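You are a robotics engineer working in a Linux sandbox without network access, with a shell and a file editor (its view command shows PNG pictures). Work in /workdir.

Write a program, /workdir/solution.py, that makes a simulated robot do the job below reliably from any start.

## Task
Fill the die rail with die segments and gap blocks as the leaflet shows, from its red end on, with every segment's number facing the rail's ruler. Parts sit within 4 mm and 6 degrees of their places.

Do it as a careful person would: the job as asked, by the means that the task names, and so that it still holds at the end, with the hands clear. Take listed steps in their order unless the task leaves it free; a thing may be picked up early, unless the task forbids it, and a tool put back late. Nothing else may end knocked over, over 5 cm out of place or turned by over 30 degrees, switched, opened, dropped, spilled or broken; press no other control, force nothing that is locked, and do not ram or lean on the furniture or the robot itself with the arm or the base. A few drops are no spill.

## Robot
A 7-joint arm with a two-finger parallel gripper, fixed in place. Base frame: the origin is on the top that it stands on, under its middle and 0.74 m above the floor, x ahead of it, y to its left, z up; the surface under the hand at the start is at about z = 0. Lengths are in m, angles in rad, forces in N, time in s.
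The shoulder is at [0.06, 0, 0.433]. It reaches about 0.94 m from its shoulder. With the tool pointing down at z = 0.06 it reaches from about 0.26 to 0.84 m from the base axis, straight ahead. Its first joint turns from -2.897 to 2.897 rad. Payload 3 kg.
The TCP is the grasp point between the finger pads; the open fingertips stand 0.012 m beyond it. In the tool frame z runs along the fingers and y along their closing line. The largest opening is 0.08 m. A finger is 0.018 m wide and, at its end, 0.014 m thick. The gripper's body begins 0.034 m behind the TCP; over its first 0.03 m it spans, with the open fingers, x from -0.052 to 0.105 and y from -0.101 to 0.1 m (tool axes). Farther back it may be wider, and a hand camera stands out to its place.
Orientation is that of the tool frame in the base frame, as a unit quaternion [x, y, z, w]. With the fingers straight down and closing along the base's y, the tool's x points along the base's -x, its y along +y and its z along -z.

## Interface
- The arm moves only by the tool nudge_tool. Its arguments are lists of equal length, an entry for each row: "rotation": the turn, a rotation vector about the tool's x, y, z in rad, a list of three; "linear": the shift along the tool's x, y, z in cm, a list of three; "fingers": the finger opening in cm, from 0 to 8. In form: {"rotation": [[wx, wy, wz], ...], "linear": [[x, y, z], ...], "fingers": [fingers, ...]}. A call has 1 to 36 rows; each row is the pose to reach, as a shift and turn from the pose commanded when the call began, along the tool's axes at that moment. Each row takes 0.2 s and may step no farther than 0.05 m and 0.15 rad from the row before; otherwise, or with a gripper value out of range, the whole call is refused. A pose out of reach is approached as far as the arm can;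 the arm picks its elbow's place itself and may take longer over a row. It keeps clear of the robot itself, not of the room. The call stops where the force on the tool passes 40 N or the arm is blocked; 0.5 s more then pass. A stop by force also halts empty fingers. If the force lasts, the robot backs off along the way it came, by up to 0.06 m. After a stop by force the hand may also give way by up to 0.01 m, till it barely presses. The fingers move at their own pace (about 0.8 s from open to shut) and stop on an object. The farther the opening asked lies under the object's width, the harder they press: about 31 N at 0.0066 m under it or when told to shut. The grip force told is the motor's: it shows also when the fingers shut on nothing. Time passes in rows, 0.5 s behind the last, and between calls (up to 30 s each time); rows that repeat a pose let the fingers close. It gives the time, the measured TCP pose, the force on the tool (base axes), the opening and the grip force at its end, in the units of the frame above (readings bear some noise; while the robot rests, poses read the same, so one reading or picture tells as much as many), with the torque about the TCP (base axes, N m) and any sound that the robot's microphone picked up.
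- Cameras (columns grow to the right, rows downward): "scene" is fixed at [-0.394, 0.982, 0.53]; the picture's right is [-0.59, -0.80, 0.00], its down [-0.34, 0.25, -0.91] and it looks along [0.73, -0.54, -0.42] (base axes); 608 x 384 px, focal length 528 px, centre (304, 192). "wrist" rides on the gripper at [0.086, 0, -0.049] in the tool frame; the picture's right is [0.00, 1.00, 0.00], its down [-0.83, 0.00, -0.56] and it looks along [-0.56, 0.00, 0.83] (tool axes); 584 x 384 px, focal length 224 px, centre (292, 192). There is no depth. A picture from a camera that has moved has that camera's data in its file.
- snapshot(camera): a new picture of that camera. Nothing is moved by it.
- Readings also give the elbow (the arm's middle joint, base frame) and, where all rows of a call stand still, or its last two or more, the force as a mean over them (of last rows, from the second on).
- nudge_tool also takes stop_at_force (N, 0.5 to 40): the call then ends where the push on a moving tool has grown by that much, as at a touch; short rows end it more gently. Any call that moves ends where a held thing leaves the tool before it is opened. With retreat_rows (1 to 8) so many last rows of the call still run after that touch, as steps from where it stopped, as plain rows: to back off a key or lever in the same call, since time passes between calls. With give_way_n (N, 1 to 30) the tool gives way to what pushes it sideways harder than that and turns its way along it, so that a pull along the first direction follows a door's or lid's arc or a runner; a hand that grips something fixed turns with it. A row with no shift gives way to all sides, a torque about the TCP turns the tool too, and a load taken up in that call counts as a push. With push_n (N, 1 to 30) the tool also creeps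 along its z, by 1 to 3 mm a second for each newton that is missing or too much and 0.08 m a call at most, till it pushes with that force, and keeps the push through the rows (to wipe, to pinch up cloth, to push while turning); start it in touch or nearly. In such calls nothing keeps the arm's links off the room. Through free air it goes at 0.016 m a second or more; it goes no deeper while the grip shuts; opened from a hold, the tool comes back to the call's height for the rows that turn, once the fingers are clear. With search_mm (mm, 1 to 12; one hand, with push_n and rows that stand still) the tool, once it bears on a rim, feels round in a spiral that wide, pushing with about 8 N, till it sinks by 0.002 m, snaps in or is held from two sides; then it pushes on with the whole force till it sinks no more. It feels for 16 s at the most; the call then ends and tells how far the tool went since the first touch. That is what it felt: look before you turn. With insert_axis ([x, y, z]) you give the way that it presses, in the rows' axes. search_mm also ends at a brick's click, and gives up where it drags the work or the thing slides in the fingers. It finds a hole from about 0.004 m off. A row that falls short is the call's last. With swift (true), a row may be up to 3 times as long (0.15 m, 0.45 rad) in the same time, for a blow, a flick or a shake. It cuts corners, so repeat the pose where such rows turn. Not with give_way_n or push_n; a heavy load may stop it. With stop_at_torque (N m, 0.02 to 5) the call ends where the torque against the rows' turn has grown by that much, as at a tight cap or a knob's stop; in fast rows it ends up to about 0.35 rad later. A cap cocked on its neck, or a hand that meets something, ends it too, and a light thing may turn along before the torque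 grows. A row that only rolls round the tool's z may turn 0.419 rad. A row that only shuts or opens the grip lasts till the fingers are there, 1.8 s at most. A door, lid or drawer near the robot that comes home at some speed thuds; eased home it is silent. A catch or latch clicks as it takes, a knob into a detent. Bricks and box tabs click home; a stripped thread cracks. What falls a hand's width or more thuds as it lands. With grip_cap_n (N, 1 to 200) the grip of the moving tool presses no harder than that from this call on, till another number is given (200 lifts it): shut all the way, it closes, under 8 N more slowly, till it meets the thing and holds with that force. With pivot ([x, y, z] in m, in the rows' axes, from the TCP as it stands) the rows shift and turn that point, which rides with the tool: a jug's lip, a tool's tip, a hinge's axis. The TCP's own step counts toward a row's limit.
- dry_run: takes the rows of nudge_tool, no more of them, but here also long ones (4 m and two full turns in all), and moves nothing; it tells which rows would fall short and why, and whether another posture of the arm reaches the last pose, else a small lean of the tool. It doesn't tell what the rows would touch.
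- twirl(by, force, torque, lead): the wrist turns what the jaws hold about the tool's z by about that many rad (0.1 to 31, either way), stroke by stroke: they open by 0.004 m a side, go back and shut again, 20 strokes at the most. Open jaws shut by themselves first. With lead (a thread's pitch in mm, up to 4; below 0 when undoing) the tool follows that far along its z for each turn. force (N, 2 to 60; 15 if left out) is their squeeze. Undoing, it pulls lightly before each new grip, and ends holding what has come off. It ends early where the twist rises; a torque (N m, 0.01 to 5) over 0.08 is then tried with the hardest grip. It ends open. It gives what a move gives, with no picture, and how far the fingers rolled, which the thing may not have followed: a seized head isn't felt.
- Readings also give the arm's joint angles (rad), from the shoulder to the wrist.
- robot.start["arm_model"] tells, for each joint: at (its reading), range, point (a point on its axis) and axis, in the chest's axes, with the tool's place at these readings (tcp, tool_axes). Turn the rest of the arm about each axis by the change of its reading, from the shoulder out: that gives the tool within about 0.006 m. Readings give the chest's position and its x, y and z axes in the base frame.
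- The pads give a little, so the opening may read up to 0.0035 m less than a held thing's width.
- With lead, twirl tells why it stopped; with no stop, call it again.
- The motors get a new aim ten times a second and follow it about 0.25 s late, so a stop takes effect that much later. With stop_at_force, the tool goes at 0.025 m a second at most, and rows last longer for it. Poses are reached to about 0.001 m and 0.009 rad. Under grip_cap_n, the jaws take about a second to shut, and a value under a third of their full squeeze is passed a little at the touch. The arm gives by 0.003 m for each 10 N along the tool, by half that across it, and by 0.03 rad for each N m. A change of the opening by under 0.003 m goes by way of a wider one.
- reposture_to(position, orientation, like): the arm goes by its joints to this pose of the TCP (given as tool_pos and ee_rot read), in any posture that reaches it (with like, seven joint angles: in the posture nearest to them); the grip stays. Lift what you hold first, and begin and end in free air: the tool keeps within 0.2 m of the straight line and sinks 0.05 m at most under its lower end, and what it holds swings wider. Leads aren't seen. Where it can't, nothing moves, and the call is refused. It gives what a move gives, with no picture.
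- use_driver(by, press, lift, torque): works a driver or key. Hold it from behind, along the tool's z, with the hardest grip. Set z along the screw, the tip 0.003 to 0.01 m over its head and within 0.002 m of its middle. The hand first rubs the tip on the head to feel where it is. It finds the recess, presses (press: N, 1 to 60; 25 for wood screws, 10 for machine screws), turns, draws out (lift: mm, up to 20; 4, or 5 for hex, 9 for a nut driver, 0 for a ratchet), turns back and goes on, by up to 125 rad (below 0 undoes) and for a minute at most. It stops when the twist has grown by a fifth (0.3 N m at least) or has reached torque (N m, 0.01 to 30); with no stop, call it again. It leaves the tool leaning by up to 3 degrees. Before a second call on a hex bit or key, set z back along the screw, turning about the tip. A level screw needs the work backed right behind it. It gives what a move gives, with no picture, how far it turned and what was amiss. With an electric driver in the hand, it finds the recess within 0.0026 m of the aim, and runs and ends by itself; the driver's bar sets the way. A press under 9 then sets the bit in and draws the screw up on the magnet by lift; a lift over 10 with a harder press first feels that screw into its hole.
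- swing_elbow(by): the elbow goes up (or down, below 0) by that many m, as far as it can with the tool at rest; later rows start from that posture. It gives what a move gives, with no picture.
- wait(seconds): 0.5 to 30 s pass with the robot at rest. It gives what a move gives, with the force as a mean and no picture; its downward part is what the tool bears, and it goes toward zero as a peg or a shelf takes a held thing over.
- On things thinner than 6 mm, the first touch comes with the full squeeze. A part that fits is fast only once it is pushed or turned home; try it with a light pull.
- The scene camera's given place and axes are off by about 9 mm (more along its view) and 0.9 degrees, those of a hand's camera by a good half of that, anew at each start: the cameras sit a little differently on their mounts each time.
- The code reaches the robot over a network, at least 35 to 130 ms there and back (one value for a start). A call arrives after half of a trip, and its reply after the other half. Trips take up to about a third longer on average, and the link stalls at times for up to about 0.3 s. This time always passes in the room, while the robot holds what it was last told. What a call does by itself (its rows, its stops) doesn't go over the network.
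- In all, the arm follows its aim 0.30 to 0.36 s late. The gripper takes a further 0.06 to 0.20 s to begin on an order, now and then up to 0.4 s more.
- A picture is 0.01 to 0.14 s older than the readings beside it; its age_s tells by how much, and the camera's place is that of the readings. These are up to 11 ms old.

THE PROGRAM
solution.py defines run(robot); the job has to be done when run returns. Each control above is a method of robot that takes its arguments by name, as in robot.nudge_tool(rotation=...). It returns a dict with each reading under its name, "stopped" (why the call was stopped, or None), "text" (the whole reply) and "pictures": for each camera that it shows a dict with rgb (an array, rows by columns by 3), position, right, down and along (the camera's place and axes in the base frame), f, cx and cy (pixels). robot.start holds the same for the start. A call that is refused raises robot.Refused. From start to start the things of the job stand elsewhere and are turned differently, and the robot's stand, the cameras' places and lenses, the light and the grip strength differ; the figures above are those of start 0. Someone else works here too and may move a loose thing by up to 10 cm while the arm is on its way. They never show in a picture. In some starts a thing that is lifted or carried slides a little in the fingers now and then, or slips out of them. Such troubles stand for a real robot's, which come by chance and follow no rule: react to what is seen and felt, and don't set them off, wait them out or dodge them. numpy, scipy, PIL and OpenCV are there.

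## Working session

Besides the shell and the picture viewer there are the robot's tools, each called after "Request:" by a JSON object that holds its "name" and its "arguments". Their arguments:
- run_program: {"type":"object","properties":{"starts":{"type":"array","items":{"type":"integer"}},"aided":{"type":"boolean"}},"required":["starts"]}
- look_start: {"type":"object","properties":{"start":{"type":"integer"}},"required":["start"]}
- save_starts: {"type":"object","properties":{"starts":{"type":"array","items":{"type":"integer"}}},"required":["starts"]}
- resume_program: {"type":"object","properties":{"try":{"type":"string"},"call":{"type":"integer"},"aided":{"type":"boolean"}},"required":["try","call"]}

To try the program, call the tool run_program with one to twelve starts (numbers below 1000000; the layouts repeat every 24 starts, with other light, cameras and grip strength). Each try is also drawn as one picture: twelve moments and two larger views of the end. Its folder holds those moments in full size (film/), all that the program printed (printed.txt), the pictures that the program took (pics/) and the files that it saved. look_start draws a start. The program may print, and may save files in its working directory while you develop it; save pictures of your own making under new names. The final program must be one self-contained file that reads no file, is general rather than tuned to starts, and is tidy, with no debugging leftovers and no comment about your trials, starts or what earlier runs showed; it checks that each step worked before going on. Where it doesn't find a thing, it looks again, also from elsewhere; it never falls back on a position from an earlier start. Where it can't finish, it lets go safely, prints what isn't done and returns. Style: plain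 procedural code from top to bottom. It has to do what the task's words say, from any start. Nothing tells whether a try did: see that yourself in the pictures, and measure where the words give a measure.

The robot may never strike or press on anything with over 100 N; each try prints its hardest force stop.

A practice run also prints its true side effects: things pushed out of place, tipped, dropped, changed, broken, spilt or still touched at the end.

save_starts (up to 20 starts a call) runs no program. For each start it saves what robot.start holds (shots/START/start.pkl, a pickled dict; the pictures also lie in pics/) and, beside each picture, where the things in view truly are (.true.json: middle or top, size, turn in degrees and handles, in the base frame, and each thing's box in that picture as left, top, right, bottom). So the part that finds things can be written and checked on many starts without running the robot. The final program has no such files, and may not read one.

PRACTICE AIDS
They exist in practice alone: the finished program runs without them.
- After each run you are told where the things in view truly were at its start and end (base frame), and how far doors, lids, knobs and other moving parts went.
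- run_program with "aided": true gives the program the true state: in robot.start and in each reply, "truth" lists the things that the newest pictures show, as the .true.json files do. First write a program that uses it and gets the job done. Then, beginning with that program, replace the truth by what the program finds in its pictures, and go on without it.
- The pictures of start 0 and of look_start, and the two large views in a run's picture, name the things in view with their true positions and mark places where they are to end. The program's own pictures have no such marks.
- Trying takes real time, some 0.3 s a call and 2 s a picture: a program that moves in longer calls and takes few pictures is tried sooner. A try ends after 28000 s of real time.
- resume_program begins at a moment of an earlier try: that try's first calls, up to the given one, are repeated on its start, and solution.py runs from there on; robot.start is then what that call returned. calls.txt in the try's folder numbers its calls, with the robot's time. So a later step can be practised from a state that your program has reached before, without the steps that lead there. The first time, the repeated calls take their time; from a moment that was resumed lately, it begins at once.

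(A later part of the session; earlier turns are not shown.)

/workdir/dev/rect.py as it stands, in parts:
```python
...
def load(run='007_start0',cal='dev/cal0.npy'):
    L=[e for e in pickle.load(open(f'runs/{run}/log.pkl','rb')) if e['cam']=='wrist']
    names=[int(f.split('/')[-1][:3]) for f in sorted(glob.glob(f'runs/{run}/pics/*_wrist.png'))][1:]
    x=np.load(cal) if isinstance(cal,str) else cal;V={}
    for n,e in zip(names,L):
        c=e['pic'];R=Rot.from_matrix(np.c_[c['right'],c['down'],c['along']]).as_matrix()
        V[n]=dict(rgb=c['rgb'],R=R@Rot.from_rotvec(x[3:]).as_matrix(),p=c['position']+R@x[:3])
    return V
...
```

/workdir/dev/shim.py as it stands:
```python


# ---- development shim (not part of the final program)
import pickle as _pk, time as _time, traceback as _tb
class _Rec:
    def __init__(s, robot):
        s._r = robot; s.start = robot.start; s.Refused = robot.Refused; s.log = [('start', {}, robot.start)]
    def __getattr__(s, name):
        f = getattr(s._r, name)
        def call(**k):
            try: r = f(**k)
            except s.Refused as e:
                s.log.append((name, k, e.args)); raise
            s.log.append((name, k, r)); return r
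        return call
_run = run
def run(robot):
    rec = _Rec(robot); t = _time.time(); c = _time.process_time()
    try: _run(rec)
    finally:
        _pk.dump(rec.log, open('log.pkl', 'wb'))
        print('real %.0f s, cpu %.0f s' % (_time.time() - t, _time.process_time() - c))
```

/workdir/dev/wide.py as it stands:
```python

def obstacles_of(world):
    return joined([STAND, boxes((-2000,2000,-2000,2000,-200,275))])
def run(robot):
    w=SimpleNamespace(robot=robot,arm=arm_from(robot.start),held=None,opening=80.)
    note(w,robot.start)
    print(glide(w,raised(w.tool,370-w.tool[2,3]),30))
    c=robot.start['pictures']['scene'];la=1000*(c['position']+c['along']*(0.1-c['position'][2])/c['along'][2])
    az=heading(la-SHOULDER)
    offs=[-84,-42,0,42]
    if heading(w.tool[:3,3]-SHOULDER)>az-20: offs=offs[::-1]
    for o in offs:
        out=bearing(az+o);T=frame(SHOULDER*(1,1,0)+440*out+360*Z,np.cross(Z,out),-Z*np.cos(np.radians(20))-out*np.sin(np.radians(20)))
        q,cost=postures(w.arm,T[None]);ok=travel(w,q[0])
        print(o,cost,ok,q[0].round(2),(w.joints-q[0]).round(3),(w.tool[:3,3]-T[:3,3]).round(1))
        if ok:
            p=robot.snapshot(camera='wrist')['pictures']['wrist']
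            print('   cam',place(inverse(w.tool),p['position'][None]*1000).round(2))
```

Request:
{"name": "run_program", "arguments": {"starts": [25,26,27,28,29,30,31,32,33,58,35], "aided": true}}

```text
start 25: the program ran to its end; ended at 14 s after 11 calls; force stops 0; side effects: none; picture: runs/012_start25/film.png
truly, at the start (base frame, m): red die segment middle [0.413, -0.291, 0.021], turned -89.0 degrees; white die segment middle [0.15, -0.158, 0.021], turned 108.0 degrees; gap block middle [0.653, -0.051, 0.015], turned -109.0 degrees; blue die segment middle [0.36, -0.26, 0.021], turned 177.0 degrees; orange die segment middle [0.665, -0.297, 0.021], turned -145.0 degrees; green die segment middle [0.503, -0.167, 0.016], turned -50.0 degrees; gap block middle [0.08, -0.306, 0.015], turned -47.0 degrees; purple die segment middle [0.595, -0.067, 0.021], turned -163.0 degrees; black die segment middle [0.544, -0.301, 0.016], turned 42.0 degrees; leaflet middle [0.415, -0.444, 0.133], turned 179.0 degrees; teal die segment middle [-0.03, -0.23, 0.03], turned -180.0 degrees
truly, at the end (base frame, m): red die segment middle [0.413, -0.291, 0.021], turned -89.0 degrees; white die segment middle [0.15, -0.158, 0.021], turned 108.0 degrees; gap block middle [0.653, -0.051, 0.015], turned -109.0 degrees; blue die segment middle [0.36, -0.26, 0.021], turned 177.0 degrees; orange die segment middle [0.665, -0.297, 0.021], turned -145.0 degrees; green die segment middle [0.503, -0.167, 0.016], turned -50.0 degrees; gap block middle [0.08, -0.306, 0.015], turned -47.0 degrees; purple die segment middle [0.595, -0.067, 0.021], turned -163.0 degrees; black die segment middle [0.544, -0.301, 0.016], turned 42.0 degrees
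True
-84 [4.67536377e-05] True [-2.05 -0.03  0.    2.25  0.    1.27  0.  ] [ 0.273  0.001 -0.274 -0.002 -0.007  0.004  0.007] [-0.4  0.1 -0.2]
   cam [[ 86.23  -0.71 -48.5 ]]
-42 [1.41444133e-05] True [-1.32 -0.03 -0.    2.25  0.    1.27  0.  ] [-0.024 -0.001  0.026 -0.    -0.002  0.001 -0.   ] [ 0.4  0.2 -0.2]
   cam [[ 8.603e+01 -8.000e-02 -4.855e+01]]
0 [2.14206067e-05] True [-0.58 -0.03 -0.    2.25 -0.    1.27 -0.  ] [-0.34  -0.002  0.339  0.003  0.009 -0.003 -0.003] [-0.   0.2 -0.5]
   cam [[ 85.96   0.25 -48.76]]
42 [4.0237858e-05] True [ 0.15 -0.03 -0.    2.25 -0.    1.27 -0.  ] [-0.202  0.     0.201  0.001  0.007 -0.    -0.004] [-0.1  0.1  0. ]
   cam [[ 85.63  -0.19 -48.46]]
real 17 s, cpu 1 s

start 26: the program ran to its end; ended at 12 s after 10 calls; force stops 0; side effects: none; picture: runs/012_start26/film.png
truly, at the start (base frame, m): red die segment middle [0.638, -0.21, 0.021], turned -165.0 degrees; white die segment middle [0.231, -0.155, 0.021], turned -92.0 degrees; gap block middle [0.85, -0.227, 0.015], turned 39.0 degrees; blue die segment middle [0.471, -0.327, 0.021], turned 111.0 degrees; orange die segment middle [0.794, -0.319, 0.021], turned 86.0 degrees; green die segment middle [0.154, -0.224, 0.021], turned 139.0 degrees; gap block middle [0.193, -0.379, 0.015], turned 105.0 degrees; purple die segment middle [0.416, -0.285, 0.021], turned -179.0 degrees; black die segment middle [0.523, -0.21, 0.021], turned 172.0 degrees
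truly, at the end (base frame, m): red die segment middle [0.638, -0.21, 0.021], turned -165.0 degrees; white die segment middle [0.231, -0.155, 0.021], turned -92.0 degrees; gap block middle [0.85, -0.227, 0.015], turned 39.0 degrees; blue die segment middle [0.471, -0.327, 0.021], turned 111.0 degrees; orange die segment middle [0.794, -0.319, 0.021], turned 86.0 degrees; green die segment middle [0.154, -0.224, 0.021], turned 139.0 degrees; gap block middle [0.193, -0.379, 0.015], turned 105.0 degrees; purple die segment middle [0.416, -0.285, 0.021], turned -179.0 degrees; black die segment middle [0.523, -0.21, 0.021], turned 172.0 degrees; teal die segment middle [0.02, -0.28, 0.03], turned -180.0 degrees
True
42 [9.16269797e-06] True [-0.11 -0.03 -0.    2.25 -0.    1.27 -0.  ] [ 0.04  -0.002 -0.04   0.003  0.    -0.003  0.002] [-0.2 -0.2 -0.5]
   cam [[ 8.613e+01  5.000e-02 -4.864e+01]]
0 [1.67072311e-05] True [-0.84 -0.03  0.    2.25  0.    1.27  0.  ] [ 0.06  -0.    -0.061 -0.001 -0.002  0.001 -0.   ] [-0.4 -0.2 -0.3]
   cam [[ 85.66  -0.11 -48.8 ]]
-42 [3.57468233e-05] True [-1.57 -0.03  0.    2.25  0.    1.27  0.  ] [ 0.091 -0.002 -0.089  0.003 -0.002 -0.004  0.002] [ 1.1  0.2 -0.4]
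   cam [[ 85.78  -0.19 -48.75]]
-84 [3.81753364e-05] True [-2.31 -0.03  0.    2.25  0.    1.27  0.  ] [ 0.137 -0.003 -0.134  0.002 -0.002 -0.     0.003] [ 0.8  0.1 -0.1]
   cam [[ 85.85  -0.12 -48.44]]
real 16 s, cpu 1 s

start 27: the program ran to its end; ended at 17 s after 11 calls; force stops 0; side effects: none; picture: runs/012_start27/film.png
truly, at the start (base frame, m): red die segment middle [0.753, 0.155, 0.021], turned 44.0 degrees; white die segment middle [0.478, -0.018, 0.021], turned -158.0 degrees; gap block middle [0.627, 0.377, 0.015], turned 81.0 degrees; blue die segment middle [0.538, 0.148, 0.021], turned -60.0 degrees; orange die segment middle [0.5, 0.337, 0.021], turned 107.0 degrees; green die segment middle [0.442, 0.028, 0.021], turned 45.0 degrees; gap block middle [0.327, -0.288, 0.015], turned 84.0 degrees; purple die segment middle [0.465, -0.098, 0.021], turned 143.0 degrees; black die segment middle [0.311, -0.384, 0.021], turned 128.0 degrees; leaflet middle [0.607, -0.196, 0.133], turned -124.0 degrees; teal die segment middle [0.177, -0.29, 0.03], turned -135.0 degrees
truly, at the end (base frame, m): red die segment middle [0.753, 0.155, 0.021], turned 44.0 degrees; white die segment middle [0.478, -0.018, 0.021], turned -158.0 degrees; gap block middle [0.627, 0.377, 0.015], turned 81.0 degrees; blue die segment middle [0.538, 0.148, 0.021], turned -60.0 degrees; orange die segment middle [0.5, 0.337, 0.021], turned 107.0 degrees; green die segment middle [0.442, 0.028, 0.021], turned 45.0 degrees; gap block middle [0.327, -0.288, 0.015], turned 84.0 degrees; purple die segment middle [0.465, -0.098, 0.021], turned 143.0 degrees; black die segment middle [0.311, -0.384, 0.021], turned 128.0 degrees; pink die segment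 middle [0.651, 0.184, 0.03], turned -135.0 degrees
True
-84 [8.72179769e-06] True [-1.75 -0.03 -0.    2.25 -0.    1.27  0.  ] [ 0.28  -0.002 -0.278  0.001 -0.009  0.002  0.009] [0.3 0.  0. ]
   cam [[ 85.93  -0.14 -48.93]]
-42 [2.00856996e-05] True [-1.01 -0.03 -0.    2.25 -0.    1.27  0.  ] [-0.036  0.     0.035 -0.001  0.002  0.002 -0.003] [-0.3  0.1 -0.1]
   cam [[ 85.83  -0.23 -49.04]]
0 [2.70645944e-05] True [-0.28 -0.03 -0.    2.25 -0.    1.27 -0.  ] [-0.362  0.003  0.36  -0.007  0.01   0.007 -0.007] [ 0.4 -0.1 -0.2]
   cam [[ 85.51  -0.14 -48.83]]
42 [2.60732879e-05] True [ 0.45 -0.03 -0.    2.25 -0.    1.27 -0.  ] [-0.088 -0.002  0.087  0.     0.    -0.    -0.003] [ 0.1 -0.8  0.5]
   cam [[ 8.555e+01 -5.000e-02 -4.850e+01]]
real 18 s, cpu 1 s

start 28: the program ran to its end; ended at 14 s after 10 calls; force stops 0; side effects: none; picture: runs/012_start28/film.png
truly, at the start (base frame, m): red die segment middle [0.388, 0.456, 0.021], turned 80.0 degrees; white die segment middle [0.265, 0.233, 0.021], turned -126.0 degrees; gap block middle [0.275, 0.636, 0.016], turned 26.0 degrees; blue die segment middle [0.401, -0.044, 0.016], turned 32.0 degrees; orange die segment middle [0.414, 0.704, 0.021], turned -50.0 degrees; green die segment middle [0.279, 0.077, 0.021], turned -14.0 degrees; gap block middle [0.387, 0.065, 0.015], turned 168.0 degrees; purple die segment middle [0.252, 0.547, 0.021], turned -48.0 degrees; black die segment middle [0.329, 0.316, 0.021], turned 7.0 degrees; leaflet middle [0.554, 0.235, 0.133], turned -99.0 degrees; pink die segment middle [0.33, 0.54, 0.03], turned -90.0 degrees
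truly, at the end (base frame, m): red die segment middle [0.388, 0.456, 0.021], turned 80.0 degrees; white die segment middle [0.265, 0.233, 0.021], turned -126.0 degrees; gap block middle [0.275, 0.636, 0.016], turned 26.0 degrees; blue die segment middle [0.401, -0.044, 0.016], turned 32.0 degrees; orange die segment middle [0.414, 0.704, 0.021], turned -50.0 degrees; green die segment middle [0.279, 0.077, 0.021], turned -14.0 degrees; gap block middle [0.387, 0.065, 0.015], turned 168.0 degrees; purple die segment middle [0.252, 0.547, 0.021], turned -48.0 degrees; black die segment middle [0.329, 0.316, 0.021], turned 7.0 degrees; teal die segment middle [0.33, -0.13, 0.03], turned -90.0 degrees
True
42 [2.27324554e-05] True [ 1.35 -0.03 -0.    2.25 -0.    1.27 -0.  ] [-0.341  0.001  0.34  -0.003  0.01   0.004 -0.009] [-0.8 -0.2  0. ]
   cam [[ 8.593e+01 -6.000e-02 -4.876e+01]]
0 [3.56189294e-05] True [ 0.62 -0.03 -0.    2.25 -0.    1.27 -0.  ] [ 0.002  0.001  0.     0.     0.003 -0.003 -0.003] [-0.6  1.3 -0.1]
   cam [[ 85.78  -0.36 -48.74]]
-42 [3.01806701e-05] True [-0.11 -0.03 -0.    2.25 -0.    1.27 -0.  ] [ 0.344 -0.007 -0.339  0.006 -0.012 -0.005  0.012] [-0.8  1.  -0.1]
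   cam [[ 85.84  -0.1  -48.46]]
-84 [9.21240689e-06] True [-0.85 -0.03 -0.    2.25 -0.    1.27 -0.  ] [ 0.378 -0.002 -0.377 -0.002 -0.007  0.004  0.007] [0.  0.1 0.3]
   cam [[ 85.69  -0.2  -48.71]]
real 17 s, cpu 1 s

start 29: the program ran to its end; ended at 14 s after 11 calls; force stops 0; side effects: none; picture: runs/012_start29/film.png
truly, at the start (base frame, m): red die segment middle [0.759, 0.185, 0.016], turned -178.0 degrees; white die segment middle [0.166, -0.071, 0.021], turned -5.0 degrees; gap block middle [0.455, 0.051, 0.015], turned 165.0 degrees; blue die segment middle [0.366, -0.249, 0.021], turned 45.0 degrees; orange die segment middle [0.632, 0.278, 0.021], turned 173.0 degrees; green die segment middle [0.407, -0.159, 0.021], turned 13.0 degrees; gap block middle [0.309, -0.339, 0.015], turned -132.0 degrees; purple die segment middle [0.549, -0.062, 0.021], turned 28.0 degrees; black die segment middle [0.276, -0.07, 0.021], turned 88.0 degrees; pink die segment middle [0.651, 0.184, 0.03], turned -135.0 degrees
truly, at the end (base frame, m): red die segment middle [0.759, 0.185, 0.016], turned -178.0 degrees; white die segment middle [0.166, -0.071, 0.021], turned -5.0 degrees; gap block middle [0.455, 0.051, 0.015], turned 165.0 degrees; blue die segment middle [0.366, -0.249, 0.021], turned 45.0 degrees; orange die segment middle [0.632, 0.278, 0.021], turned 173.0 degrees; green die segment middle [0.407, -0.159, 0.021], turned 13.0 degrees; gap block middle [0.309, -0.339, 0.015], turned -132.0 degrees; purple die segment middle [0.549, -0.062, 0.021], turned 28.0 degrees; black die segment middle [0.276, -0.07, 0.021], turned 88.0 degrees; teal die segment middle [0.177, -0.29, 0.03], turned -135.0 degrees
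True
42 [8.69843847e-06] True [ 0.64 -0.03  0.    2.25  0.    1.27 -0.  ] [-0.051 -0.004  0.051  0.005  0.002 -0.006 -0.005] [-0.4 -0.2 -0.2]
   cam [[ 86.11   0.12 -48.79]]
0 [2.29574764e-05] True [-0.09 -0.03  0.    2.25  0.    1.27 -0.  ] [ 0.293 -0.002 -0.293  0.001 -0.009 -0.003  0.009] [ 0.2 -0.6 -0.5]
   cam [[ 8.608e+01  3.000e-02 -4.831e+01]]
-42 [2.81772793e-05] True [-0.83 -0.03  0.    2.25  0.    1.27  0.  ] [ 0.272  0.    -0.271 -0.002 -0.009  0.002  0.007] [-0.2  0.1  0.3]
   cam [[ 8.526e+01 -5.000e-02 -4.880e+01]]
-84 [2.16760169e-05] True [-1.56 -0.03  0.    2.25  0.    1.27 -0.  ] [ 0.27  -0.001 -0.269  0.    -0.009  0.002  0.01 ] [-0.2  0.4  0. ]
   cam [[ 8.586e+01 -3.000e-02 -4.864e+01]]
real 17 s, cpu 1 s

start 30: the program ran to its end; ended at 13 s after 10 calls; force stops 0; side effects: none; picture: runs/012_start30/film.png
truly, at the start (base frame, m): red die segment middle [0.177, 0.418, 0.021], turned 35.0 degrees; white die segment middle [0.179, 0.354, 0.021], turned -11.0 degrees; gap block middle [0.316, 0.402, 0.015], turned 78.0 degrees; blue die segment middle [0.339, 0.061, 0.021], turned -150.0 degrees; orange die segment middle [0.299, 0.68, 0.021], turned -3.0 degrees; green die segment middle [0.284, -0.031, 0.021], turned -51.0 degrees; gap block middle [0.309, 0.123, 0.015], turned -33.0 degrees; purple die segment middle [0.055, 0.663, 0.021], turned 7.0 degrees; black die segment middle [0.174, 0.516, 0.021], turned 138.0 degrees; leaflet middle [0.46, 0.351, 0.133], turned -93.0 degrees
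truly, at the end (base frame, m): red die segment middle [0.177, 0.418, 0.021], turned 35.0 degrees; white die segment middle [0.179, 0.354, 0.021], turned -11.0 degrees; gap block middle [0.316, 0.402, 0.015], turned 78.0 degrees; blue die segment middle [0.339, 0.061, 0.021], turned -150.0 degrees; orange die segment middle [0.299, 0.68, 0.021], turned -3.0 degrees; green die segment middle [0.284, -0.031, 0.021], turned -51.0 degrees; gap block middle [0.309, 0.123, 0.015], turned -33.0 degrees; purple die segment middle [0.055, 0.663, 0.021], turned 7.0 degrees; black die segment middle [0.174, 0.516, 0.021], turned 138.0 degrees
True
-84 [3.51958145e-05] True [-0.11 -0.03 -0.    2.25 -0.    1.27 -0.  ] [ 0.372 -0.002 -0.37   0.    -0.01  -0.     0.007] [-0.  -0.4 -0.6]
   cam [[ 8.600e+01 -6.000e-02 -4.887e+01]]
-42 [2.92452477e-05] True [ 0.63 -0.03 -0.    2.25 -0.    1.27 -0.  ] [-0.027  0.003  0.024 -0.003 -0.002  0.002  0.   ] [ 1.4 -0.7 -0.3]
   cam [[ 8.605e+01  1.000e-02 -4.858e+01]]
0 [1.16173727e-05] True [ 1.36 -0.03  0.    2.25 -0.    1.27 -0.  ] [-0.418 -0.001  0.414 -0.003  0.014  0.005 -0.009] [ 0.2 -0.1  0.3]
   cam [[ 85.91  -0.09 -48.45]]
42 [1.30233066e-05] False [ 2.09 -0.03  0.    2.25  0.    1.27  0.  ] [-0.655  0.002  0.288 -0.005  0.005  0.007 -0.002] [151.4  53.5   0.6]
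real 15 s, cpu 1 s

start 31: the program ran to its end; ended at 16 s after 12 calls; force stops 0; side effects: none; picture: runs/012_start31/film.png
truly, at the start (base frame, m): red die segment middle [0.292, 0.468, 0.021], turned 162.0 degrees; white die segment middle [0.048, 0.235, 0.021], turned 29.0 degrees; gap block middle [0.339, 0.778, 0.015], turned -30.0 degrees; blue die segment middle [0.381, 0.069, 0.021], turned 122.0 degrees; orange die segment middle [0.313, 0.637, 0.021], turned 176.0 degrees; gap block middle [0.394, -0.008, 0.015], turned -51.0 degrees; purple die segment middle [0.194, 0.375, 0.021], turned -113.0 degrees; black die segment middle [0.25, 0.373, 0.021], turned -91.0 degrees; leaflet middle [0.447, 0.364, 0.133], turned -93.0 degrees
truly, at the end (base frame, m): red die segment middle [0.292, 0.468, 0.021], turned 162.0 degrees; white die segment middle [0.048, 0.235, 0.021], turned 29.0 degrees; gap block middle [0.339, 0.778, 0.015], turned -30.0 degrees; blue die segment middle [0.381, 0.069, 0.021], turned 122.0 degrees; orange die segment middle [0.313, 0.637, 0.021], turned 176.0 degrees; gap block middle [0.394, -0.008, 0.015], turned -51.0 degrees; purple die segment middle [0.194, 0.375, 0.021], turned -113.0 degrees; black die segment middle [0.25, 0.373, 0.021], turned -91.0 degrees
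True
-84 [3.88004419e-05] True [-0.39 -0.03  0.    2.25  0.    1.27  0.  ] [ 0.24  -0.001 -0.239 -0.002 -0.002  0.003  0.002] [-0.4  0.7  0.2]
   cam [[ 85.82  -0.16 -48.64]]
-42 [5.06558443e-05] True [ 0.34 -0.03  0.    2.25  0.    1.27  0.  ] [-0.134  0.002  0.131 -0.003  0.002  0.003 -0.007] [ 0.5 -0.6 -0.1]
   cam [[ 86.01   0.24 -48.67]]
0 [5.19158007e-05] True [ 1.08 -0.03  0.    2.25  0.    1.27  0.  ] [-0.085  0.     0.084 -0.002 -0.     0.002 -0.003] [ 0.7 -0.4 -0.2]
   cam [[ 85.69   0.23 -48.77]]
42 [4.19335073e-05] True [ 1.81 -0.03  0.    2.25  0.    1.27  0.  ] [-0.135  0.     0.134 -0.001  0.003  0.004 -0.005] [-0.2 -0.5  0.1]
   cam [[ 85.86  -0.34 -48.66]]
real 20 s, cpu 1 s

start 32: the program ran to its end; ended at 15 s after 11 calls; force stops 0; side effects: none; picture: runs/012_start32/film.png
truly, at the start (base frame, m): red die segment middle [0.469, 0.168, 0.021], turned -149.0 degrees; white die segment middle [0.736, -0.232, 0.016], turned -35.0 degrees; gap block middle [0.266, -0.053, 0.015], turned 124.0 degrees; blue die segment middle [0.559, -0.168, 0.021], turned -59.0 degrees; orange die segment middle [0.485, -0.145, 0.021], turned -150.0 degrees; green die segment middle [0.605, -0.208, 0.03], turned 133.0 degrees; gap block middle [0.643, -0.407, 0.015], turned 100.0 degrees; purple die segment middle [0.693, -0.177, 0.021], turned -105.0 degrees; black die segment middle [0.578, -0.103, 0.021], turned 138.0 degrees; pink die segment middle [0.382, 0.014, 0.03], turned -45.0 degrees; leaflet middle [0.777, -0.043, 0.133], turned -39.0 degrees
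truly, at the end (base frame, m): red die segment middle [0.469, 0.168, 0.021], turned -149.0 degrees; white die segment middle [0.736, -0.232, 0.016], turned -35.0 degrees; gap block middle [0.266, -0.053, 0.015], turned 124.0 degrees; blue die segment middle [0.559, -0.168, 0.021], turned -59.0 degrees; orange die segment middle [0.485, -0.145, 0.021], turned -150.0 degrees; green die segment middle [0.605, -0.208, 0.03], turned 133.0 degrees; gap block middle [0.643, -0.407, 0.015], turned 100.0 degrees; purple die segment middle [0.693, -0.177, 0.021], turned -105.0 degrees; black die segment middle [0.578, -0.103, 0.021], turned 138.0 degrees; pink die segment middle [0.382, 0.014, 0.03], turned -45.0 degrees
True
-84 [8.4184961e-06] True [-1.62 -0.03  0.    2.25 -0.    1.27 -0.  ] [ 0.115  0.001 -0.115 -0.002 -0.005  0.003  0.003] [-0.6 -0.2 -0.1]
   cam [[ 85.92   0.3  -48.5 ]]
-42 [1.68934562e-05] True [-0.88 -0.03  0.    2.25 -0.    1.27 -0.  ] [-0.192  0.001  0.192 -0.002  0.007  0.003 -0.007] [ 0.7 -0.  -0.3]
   cam [[ 86.32   0.28 -48.79]]
0 [2.23011405e-05] True [-0.15 -0.03 -0.    2.25 -0.    1.27 -0.  ] [-0.045 -0.002  0.045  0.002  0.002 -0.002  0.002] [-0.2  0.1  0. ]
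   cam [[ 85.81   0.13 -48.53]]
42 [1.98318415e-05] True [ 0.58 -0.03 -0.    2.25 -0.    1.27 -0.  ] [-0.403 -0.001  0.401  0.     0.012  0.002 -0.007] [-0.4 -0.  -0.5]
   cam [[ 85.78   0.23 -48.72]]
real 16 s, cpu 1 s

start 33: the program ran to its end; ended at 16 s after 12 calls; force stops 0; side effects: none; picture: runs/012_start33/film.png
truly, at the start (base frame, m): red die segment middle [0.343, 0.65, 0.021], turned 153.0 degrees; white die segment middle [0.212, 0.334, 0.021], turned 56.0 degrees; gap block middle [0.133, 0.791, 0.015], turned -103.0 degrees; blue die segment middle [0.209, 0.164, 0.016], turned 118.0 degrees; orange die segment middle [0.35, 0.4, 0.021], turned 33.0 degrees; green die segment middle [0.206, 0.098, 0.016], turned 114.0 degrees; gap block middle [0.353, 0.095, 0.015], turned -148.0 degrees; purple die segment middle [0.085, 0.581, 0.021], turned -169.0 degrees; black die segment middle [0.283, 0.374, 0.021], turned 62.0 degrees; leaflet middle [0.502, 0.291, 0.133], turned -87.0 degrees; pink die segment middle [0.28, 0.64, 0.03], turned -90.0 degrees; teal die segment middle [0.28, -0.03, 0.03], turned -90.0 degrees
truly, at the end (base frame, m): red die segment middle [0.343, 0.65, 0.021], turned 153.0 degrees; white die segment middle [0.212, 0.334, 0.021], turned 56.0 degrees; gap block middle [0.133, 0.791, 0.015], turned -103.0 degrees; blue die segment middle [0.209, 0.164, 0.016], turned 118.0 degrees; orange die segment middle [0.35, 0.4, 0.021], turned 33.0 degrees; green die segment middle [0.206, 0.098, 0.016], turned 114.0 degrees; gap block middle [0.353, 0.095, 0.015], turned -148.0 degrees; purple die segment middle [0.085, 0.581, 0.021], turned -169.0 degrees; black die segment middle [0.283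, 0.374, 0.021], turned 62.0 degrees
True
-84 [7.53614131e-06] True [-0.21 -0.03  0.    2.25 -0.    1.27 -0.  ] [ 0.102  0.001 -0.103 -0.    -0.002 -0.     0.   ] [-0.1 -0.5 -0.2]
   cam [[ 86.06   0.34 -48.34]]
-42 [1.55045406e-05] True [ 0.53 -0.03  0.    2.25  0.    1.27  0.  ] [-0.264  0.002  0.265 -0.003  0.007  0.003 -0.002] [-0.4  0.5 -0.4]
   cam [[ 85.8    0.14 -48.7 ]]
0 [3.00238895e-05] True [ 1.26 -0.03  0.    2.25  0.    1.27  0.  ] [-0.272 -0.001  0.271  0.     0.009 -0.001 -0.005] [ 0.2 -0.1  0. ]
   cam [[ 85.91   0.56 -48.5 ]]
42 [2.87519951e-05] True [ 1.99 -0.03  0.    2.25  0.    1.27  0.  ] [-0.293  0.     0.291 -0.001  0.005  0.001 -0.003] [-0.2  0.1 -0.3]
   cam [[ 86.01   0.14 -48.56]]
real 19 s, cpu 1 s

start 58: the program ran to its end; ended at 14 s after 10 calls; force stops 0; side effects: none; picture: runs/012_start58/film.png
truly, at the start (base frame, m): red die segment middle [0.4, 0.449, 0.021], turned -123.0 degrees; white die segment middle [0.251, 0.049, 0.021], turned -105.0 degrees; gap block middle [0.153, 0.456, 0.015], turned -138.0 degrees; blue die segment middle [0.397, 0.238, 0.021], turned 61.0 degrees; orange die segment middle [0.25, 0.363, 0.016], turned 3.0 degrees; green die segment middle [0.322, 0.223, 0.021], turned -89.0 degrees; gap block middle [0.216, -0.163, 0.015], turned 142.0 degrees; purple die segment middle [0.424, 0.359, 0.021], turned -102.0 degrees; black die segment middle [0.457, -0.023, 0.021], turned -130.0 degrees; leaflet middle [0.588, 0.233, 0.133], turned -90.0 degrees; pink die segment middle [0.33, 0.49, 0.03], turned -90.0 degrees
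truly, at the end (base frame, m): red die segment middle [0.4, 0.449, 0.021], turned -123.0 degrees; white die segment middle [0.251, 0.049, 0.021], turned -105.0 degrees; gap block middle [0.153, 0.456, 0.015], turned -138.0 degrees; blue die segment middle [0.397, 0.238, 0.021], turned 61.0 degrees; orange die segment middle [0.25, 0.363, 0.016], turned 3.0 degrees; green die segment middle [0.322, 0.223, 0.021], turned -89.0 degrees; gap block middle [0.216, -0.163, 0.015], turned 142.0 degrees; purple die segment middle [0.424, 0.359, 0.021], turned -102.0 degrees; black die segment middle [0.457, -0.023, 0.021], turned -130.0 degrees; teal die segment middle [0.33, -0.18, 0.03], turned -90.0 degrees
True
42 [4.28023855e-05] True [ 1.41 -0.03  0.    2.25  0.    1.27  0.  ] [-0.278 -0.004  0.276  0.003  0.007 -0.002 -0.007] [ 0.2 -0.7 -0.5]
   cam [[ 85.6    0.1  -48.64]]
0 [4.69192441e-05] True [ 0.67 -0.03  0.    2.25  0.    1.27  0.  ] [ 0.057 -0.002 -0.056  0.004 -0.002 -0.004  0.005] [-0.9  0.5 -0.1]
   cam [[ 85.78   0.29 -48.96]]
-42 [3.93756597e-05] True [-0.06 -0.03  0.    2.25  0.    1.27  0.  ] [ 0.009 -0.004 -0.009  0.004 -0.002 -0.    -0.003] [-0.9  0.1  0.3]
   cam [[ 85.9    0.41 -48.53]]
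-84 [2.4046591e-05] True [-0.79 -0.03  0.    2.25  0.    1.27 -0.  ] [ 0.381 -0.004 -0.377  0.002 -0.012 -0.002  0.016] [0.6 0.8 0. ]
   cam [[ 8.613e+01  6.000e-02 -4.855e+01]]
real 18 s, cpu 1 s

start 35: the program ran to its end; ended at 14 s after 11 calls; force stops 0; side effects: none; picture: runs/012_start35/film.png
truly, at the start (base frame, m): red die segment middle [0.394, 0.55, 0.021], turned -165.0 degrees; white die segment middle [0.492, 0.016, 0.021], turned -144.0 degrees; gap block middle [0.279, 0.508, 0.015], turned 115.0 degrees; blue die segment middle [0.266, 0.364, 0.021], turned 114.0 degrees; orange die segment middle [0.264, 0.459, 0.016], turned -90.0 degrees; green die segment middle [0.366, 0.298, 0.021], turned 78.0 degrees; gap block middle [0.4, 0.214, 0.015], turned 114.0 degrees; purple die segment middle [0.383, 0.705, 0.021], turned 141.0 degrees; black die segment middle [0.513, -0.071, 0.021], turned -105.0 degrees; pink die segment middle [0.33, 0.59, 0.03], turned -90.0 degrees; leaflet middle [0.574, 0.328, 0.133], turned -79.0 degrees
truly, at the end (base frame, m): red die segment middle [0.394, 0.55, 0.021], turned -165.0 degrees; white die segment middle [0.492, 0.016, 0.021], turned -144.0 degrees; gap block middle [0.279, 0.508, 0.015], turned 115.0 degrees; blue die segment middle [0.266, 0.364, 0.021], turned 114.0 degrees; orange die segment middle [0.264, 0.459, 0.016], turned -90.0 degrees; green die segment middle [0.366, 0.298, 0.021], turned 78.0 degrees; gap block middle [0.4, 0.214, 0.015], turned 114.0 degrees; purple die segment middle [0.383, 0.705, 0.021], turned 141.0 degrees; black die segment middle [0.513, -0.071, 0.021], turned -105.0 degrees; teal die segment middle [0.33, -0.08, 0.03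], turned -90.0 degrees
True
42 [1.6124217e-05] True [ 1.44 -0.03 -0.    2.25  0.    1.27  0.  ] [-0.106 -0.002  0.105  0.001  0.003 -0.    -0.003] [-0.3 -0.1  0.3]
   cam [[ 85.86   0.15 -48.47]]
0 [2.56749397e-05] True [ 0.71 -0.03  0.    2.25  0.    1.27  0.  ] [ 0.211 -0.002 -0.213  0.003 -0.007 -0.002  0.003] [ 0.3 -1.1 -0.3]
   cam [[ 85.67   0.12 -48.75]]
-42 [2.957575e-05] True [-0.02 -0.03  0.    2.25  0.    1.27  0.  ] [ 0.167  0.    -0.169 -0.002 -0.002  0.002 -0.003] [-0.3 -0.9 -0.3]
   cam [[ 8.593e+01  3.000e-02 -4.868e+01]]
-84 [2.51823949e-05] True [-0.76 -0.03  0.    2.25  0.    1.27  0.  ] [ 0.122  0.001 -0.122 -0.003 -0.002  0.003 -0.002] [ 0.3 -0.2  0.3]
   cam [[ 85.83  -0.3  -48.4 ]]
real 16 s, cpu 1 s
```

```bash
cd /workdir; python -c "
import pickle
for n,k,r in pickle.load(open('runs/012_start30/log.pkl','rb'))[-3:]:
    print(n,k,r if isinstance(r,tuple) else r['text'][:600])
"
python - <<'EOF'
import re
s=open('/workdir/dev/shim.py').read()
s=s.replace("    try: _run(rec)\n","    import sys as _sys; _out = _sys.stdout; _sys.stdout = open('out.txt', 'w')\n    try: _run(rec)\n").replace("    finally:\n","    finally:\n        _sys.stdout.close(); _sys.stdout = _out; print(''.join(open('out.txt').readlines()[-2:]).strip()[-300:])\n")
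open('/workdir/dev/shim.py','w').write(s)
EOF
cat src/a_head.py src/c_arm.py src/d_move.py dev/wide.py dev/shim.py > solution.py
```

```text
snapshot {'camera': 'wrist'} taken
reposture_to {'position': [-0.007951229351935865, 0.4348191945921608, 0.3605599752263055], 'like': [1.5175579943632536, -0.03231271453458749, 0.2070029091099977, 2.251624898719651, 0.007023830936554991, 1.2715154103447301, -0.004407954640968733], 'orientation': [0.7476238456306613, -0.6409044856052906, 0.1319950448345626, 0.11347834116940878]} time_s: 13.0
tool_pos: [-0.008, 0.4349, 0.3606]
ee_rot: [0.747, -0.641, 0.134, 0.113]
contact_force: [-0.6, -0.1, 0.3]
wrist_torque: [0.02, -0.03, -0.01]
finger_gap: 0.0803
finger_force: 0.3
joint angles: [1.438, -0.03, 0.288, 2.248, 0.005, 1.276, -0.002]
elbow: [0.0453, 0.0712, 0.7513]
chest position: [0.0, 0.0002, 0.4331]
chest axes: [[1.0, 0.0001, 0.0], [-0.0001, 1.0, 0.0], [0.0, 0.0, 1.0]]
reposture_to {'position': [-0.15935141656363966, 0.3814249022435801, 0.35999999999999993], 'like': [2.0931159887265074, -0.031625429069174975, 5.8182199954134565e-06, 2.2532497974393024, 4.7661873109981046e-05, 1.26903082068946, 0.00018409071806253219], 'orientation': [0.8524493710683281, -0.49312917187909905, 0.1503098238073082, 0.08695197797670717]} ('it found no way there; nothing moved',)
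```

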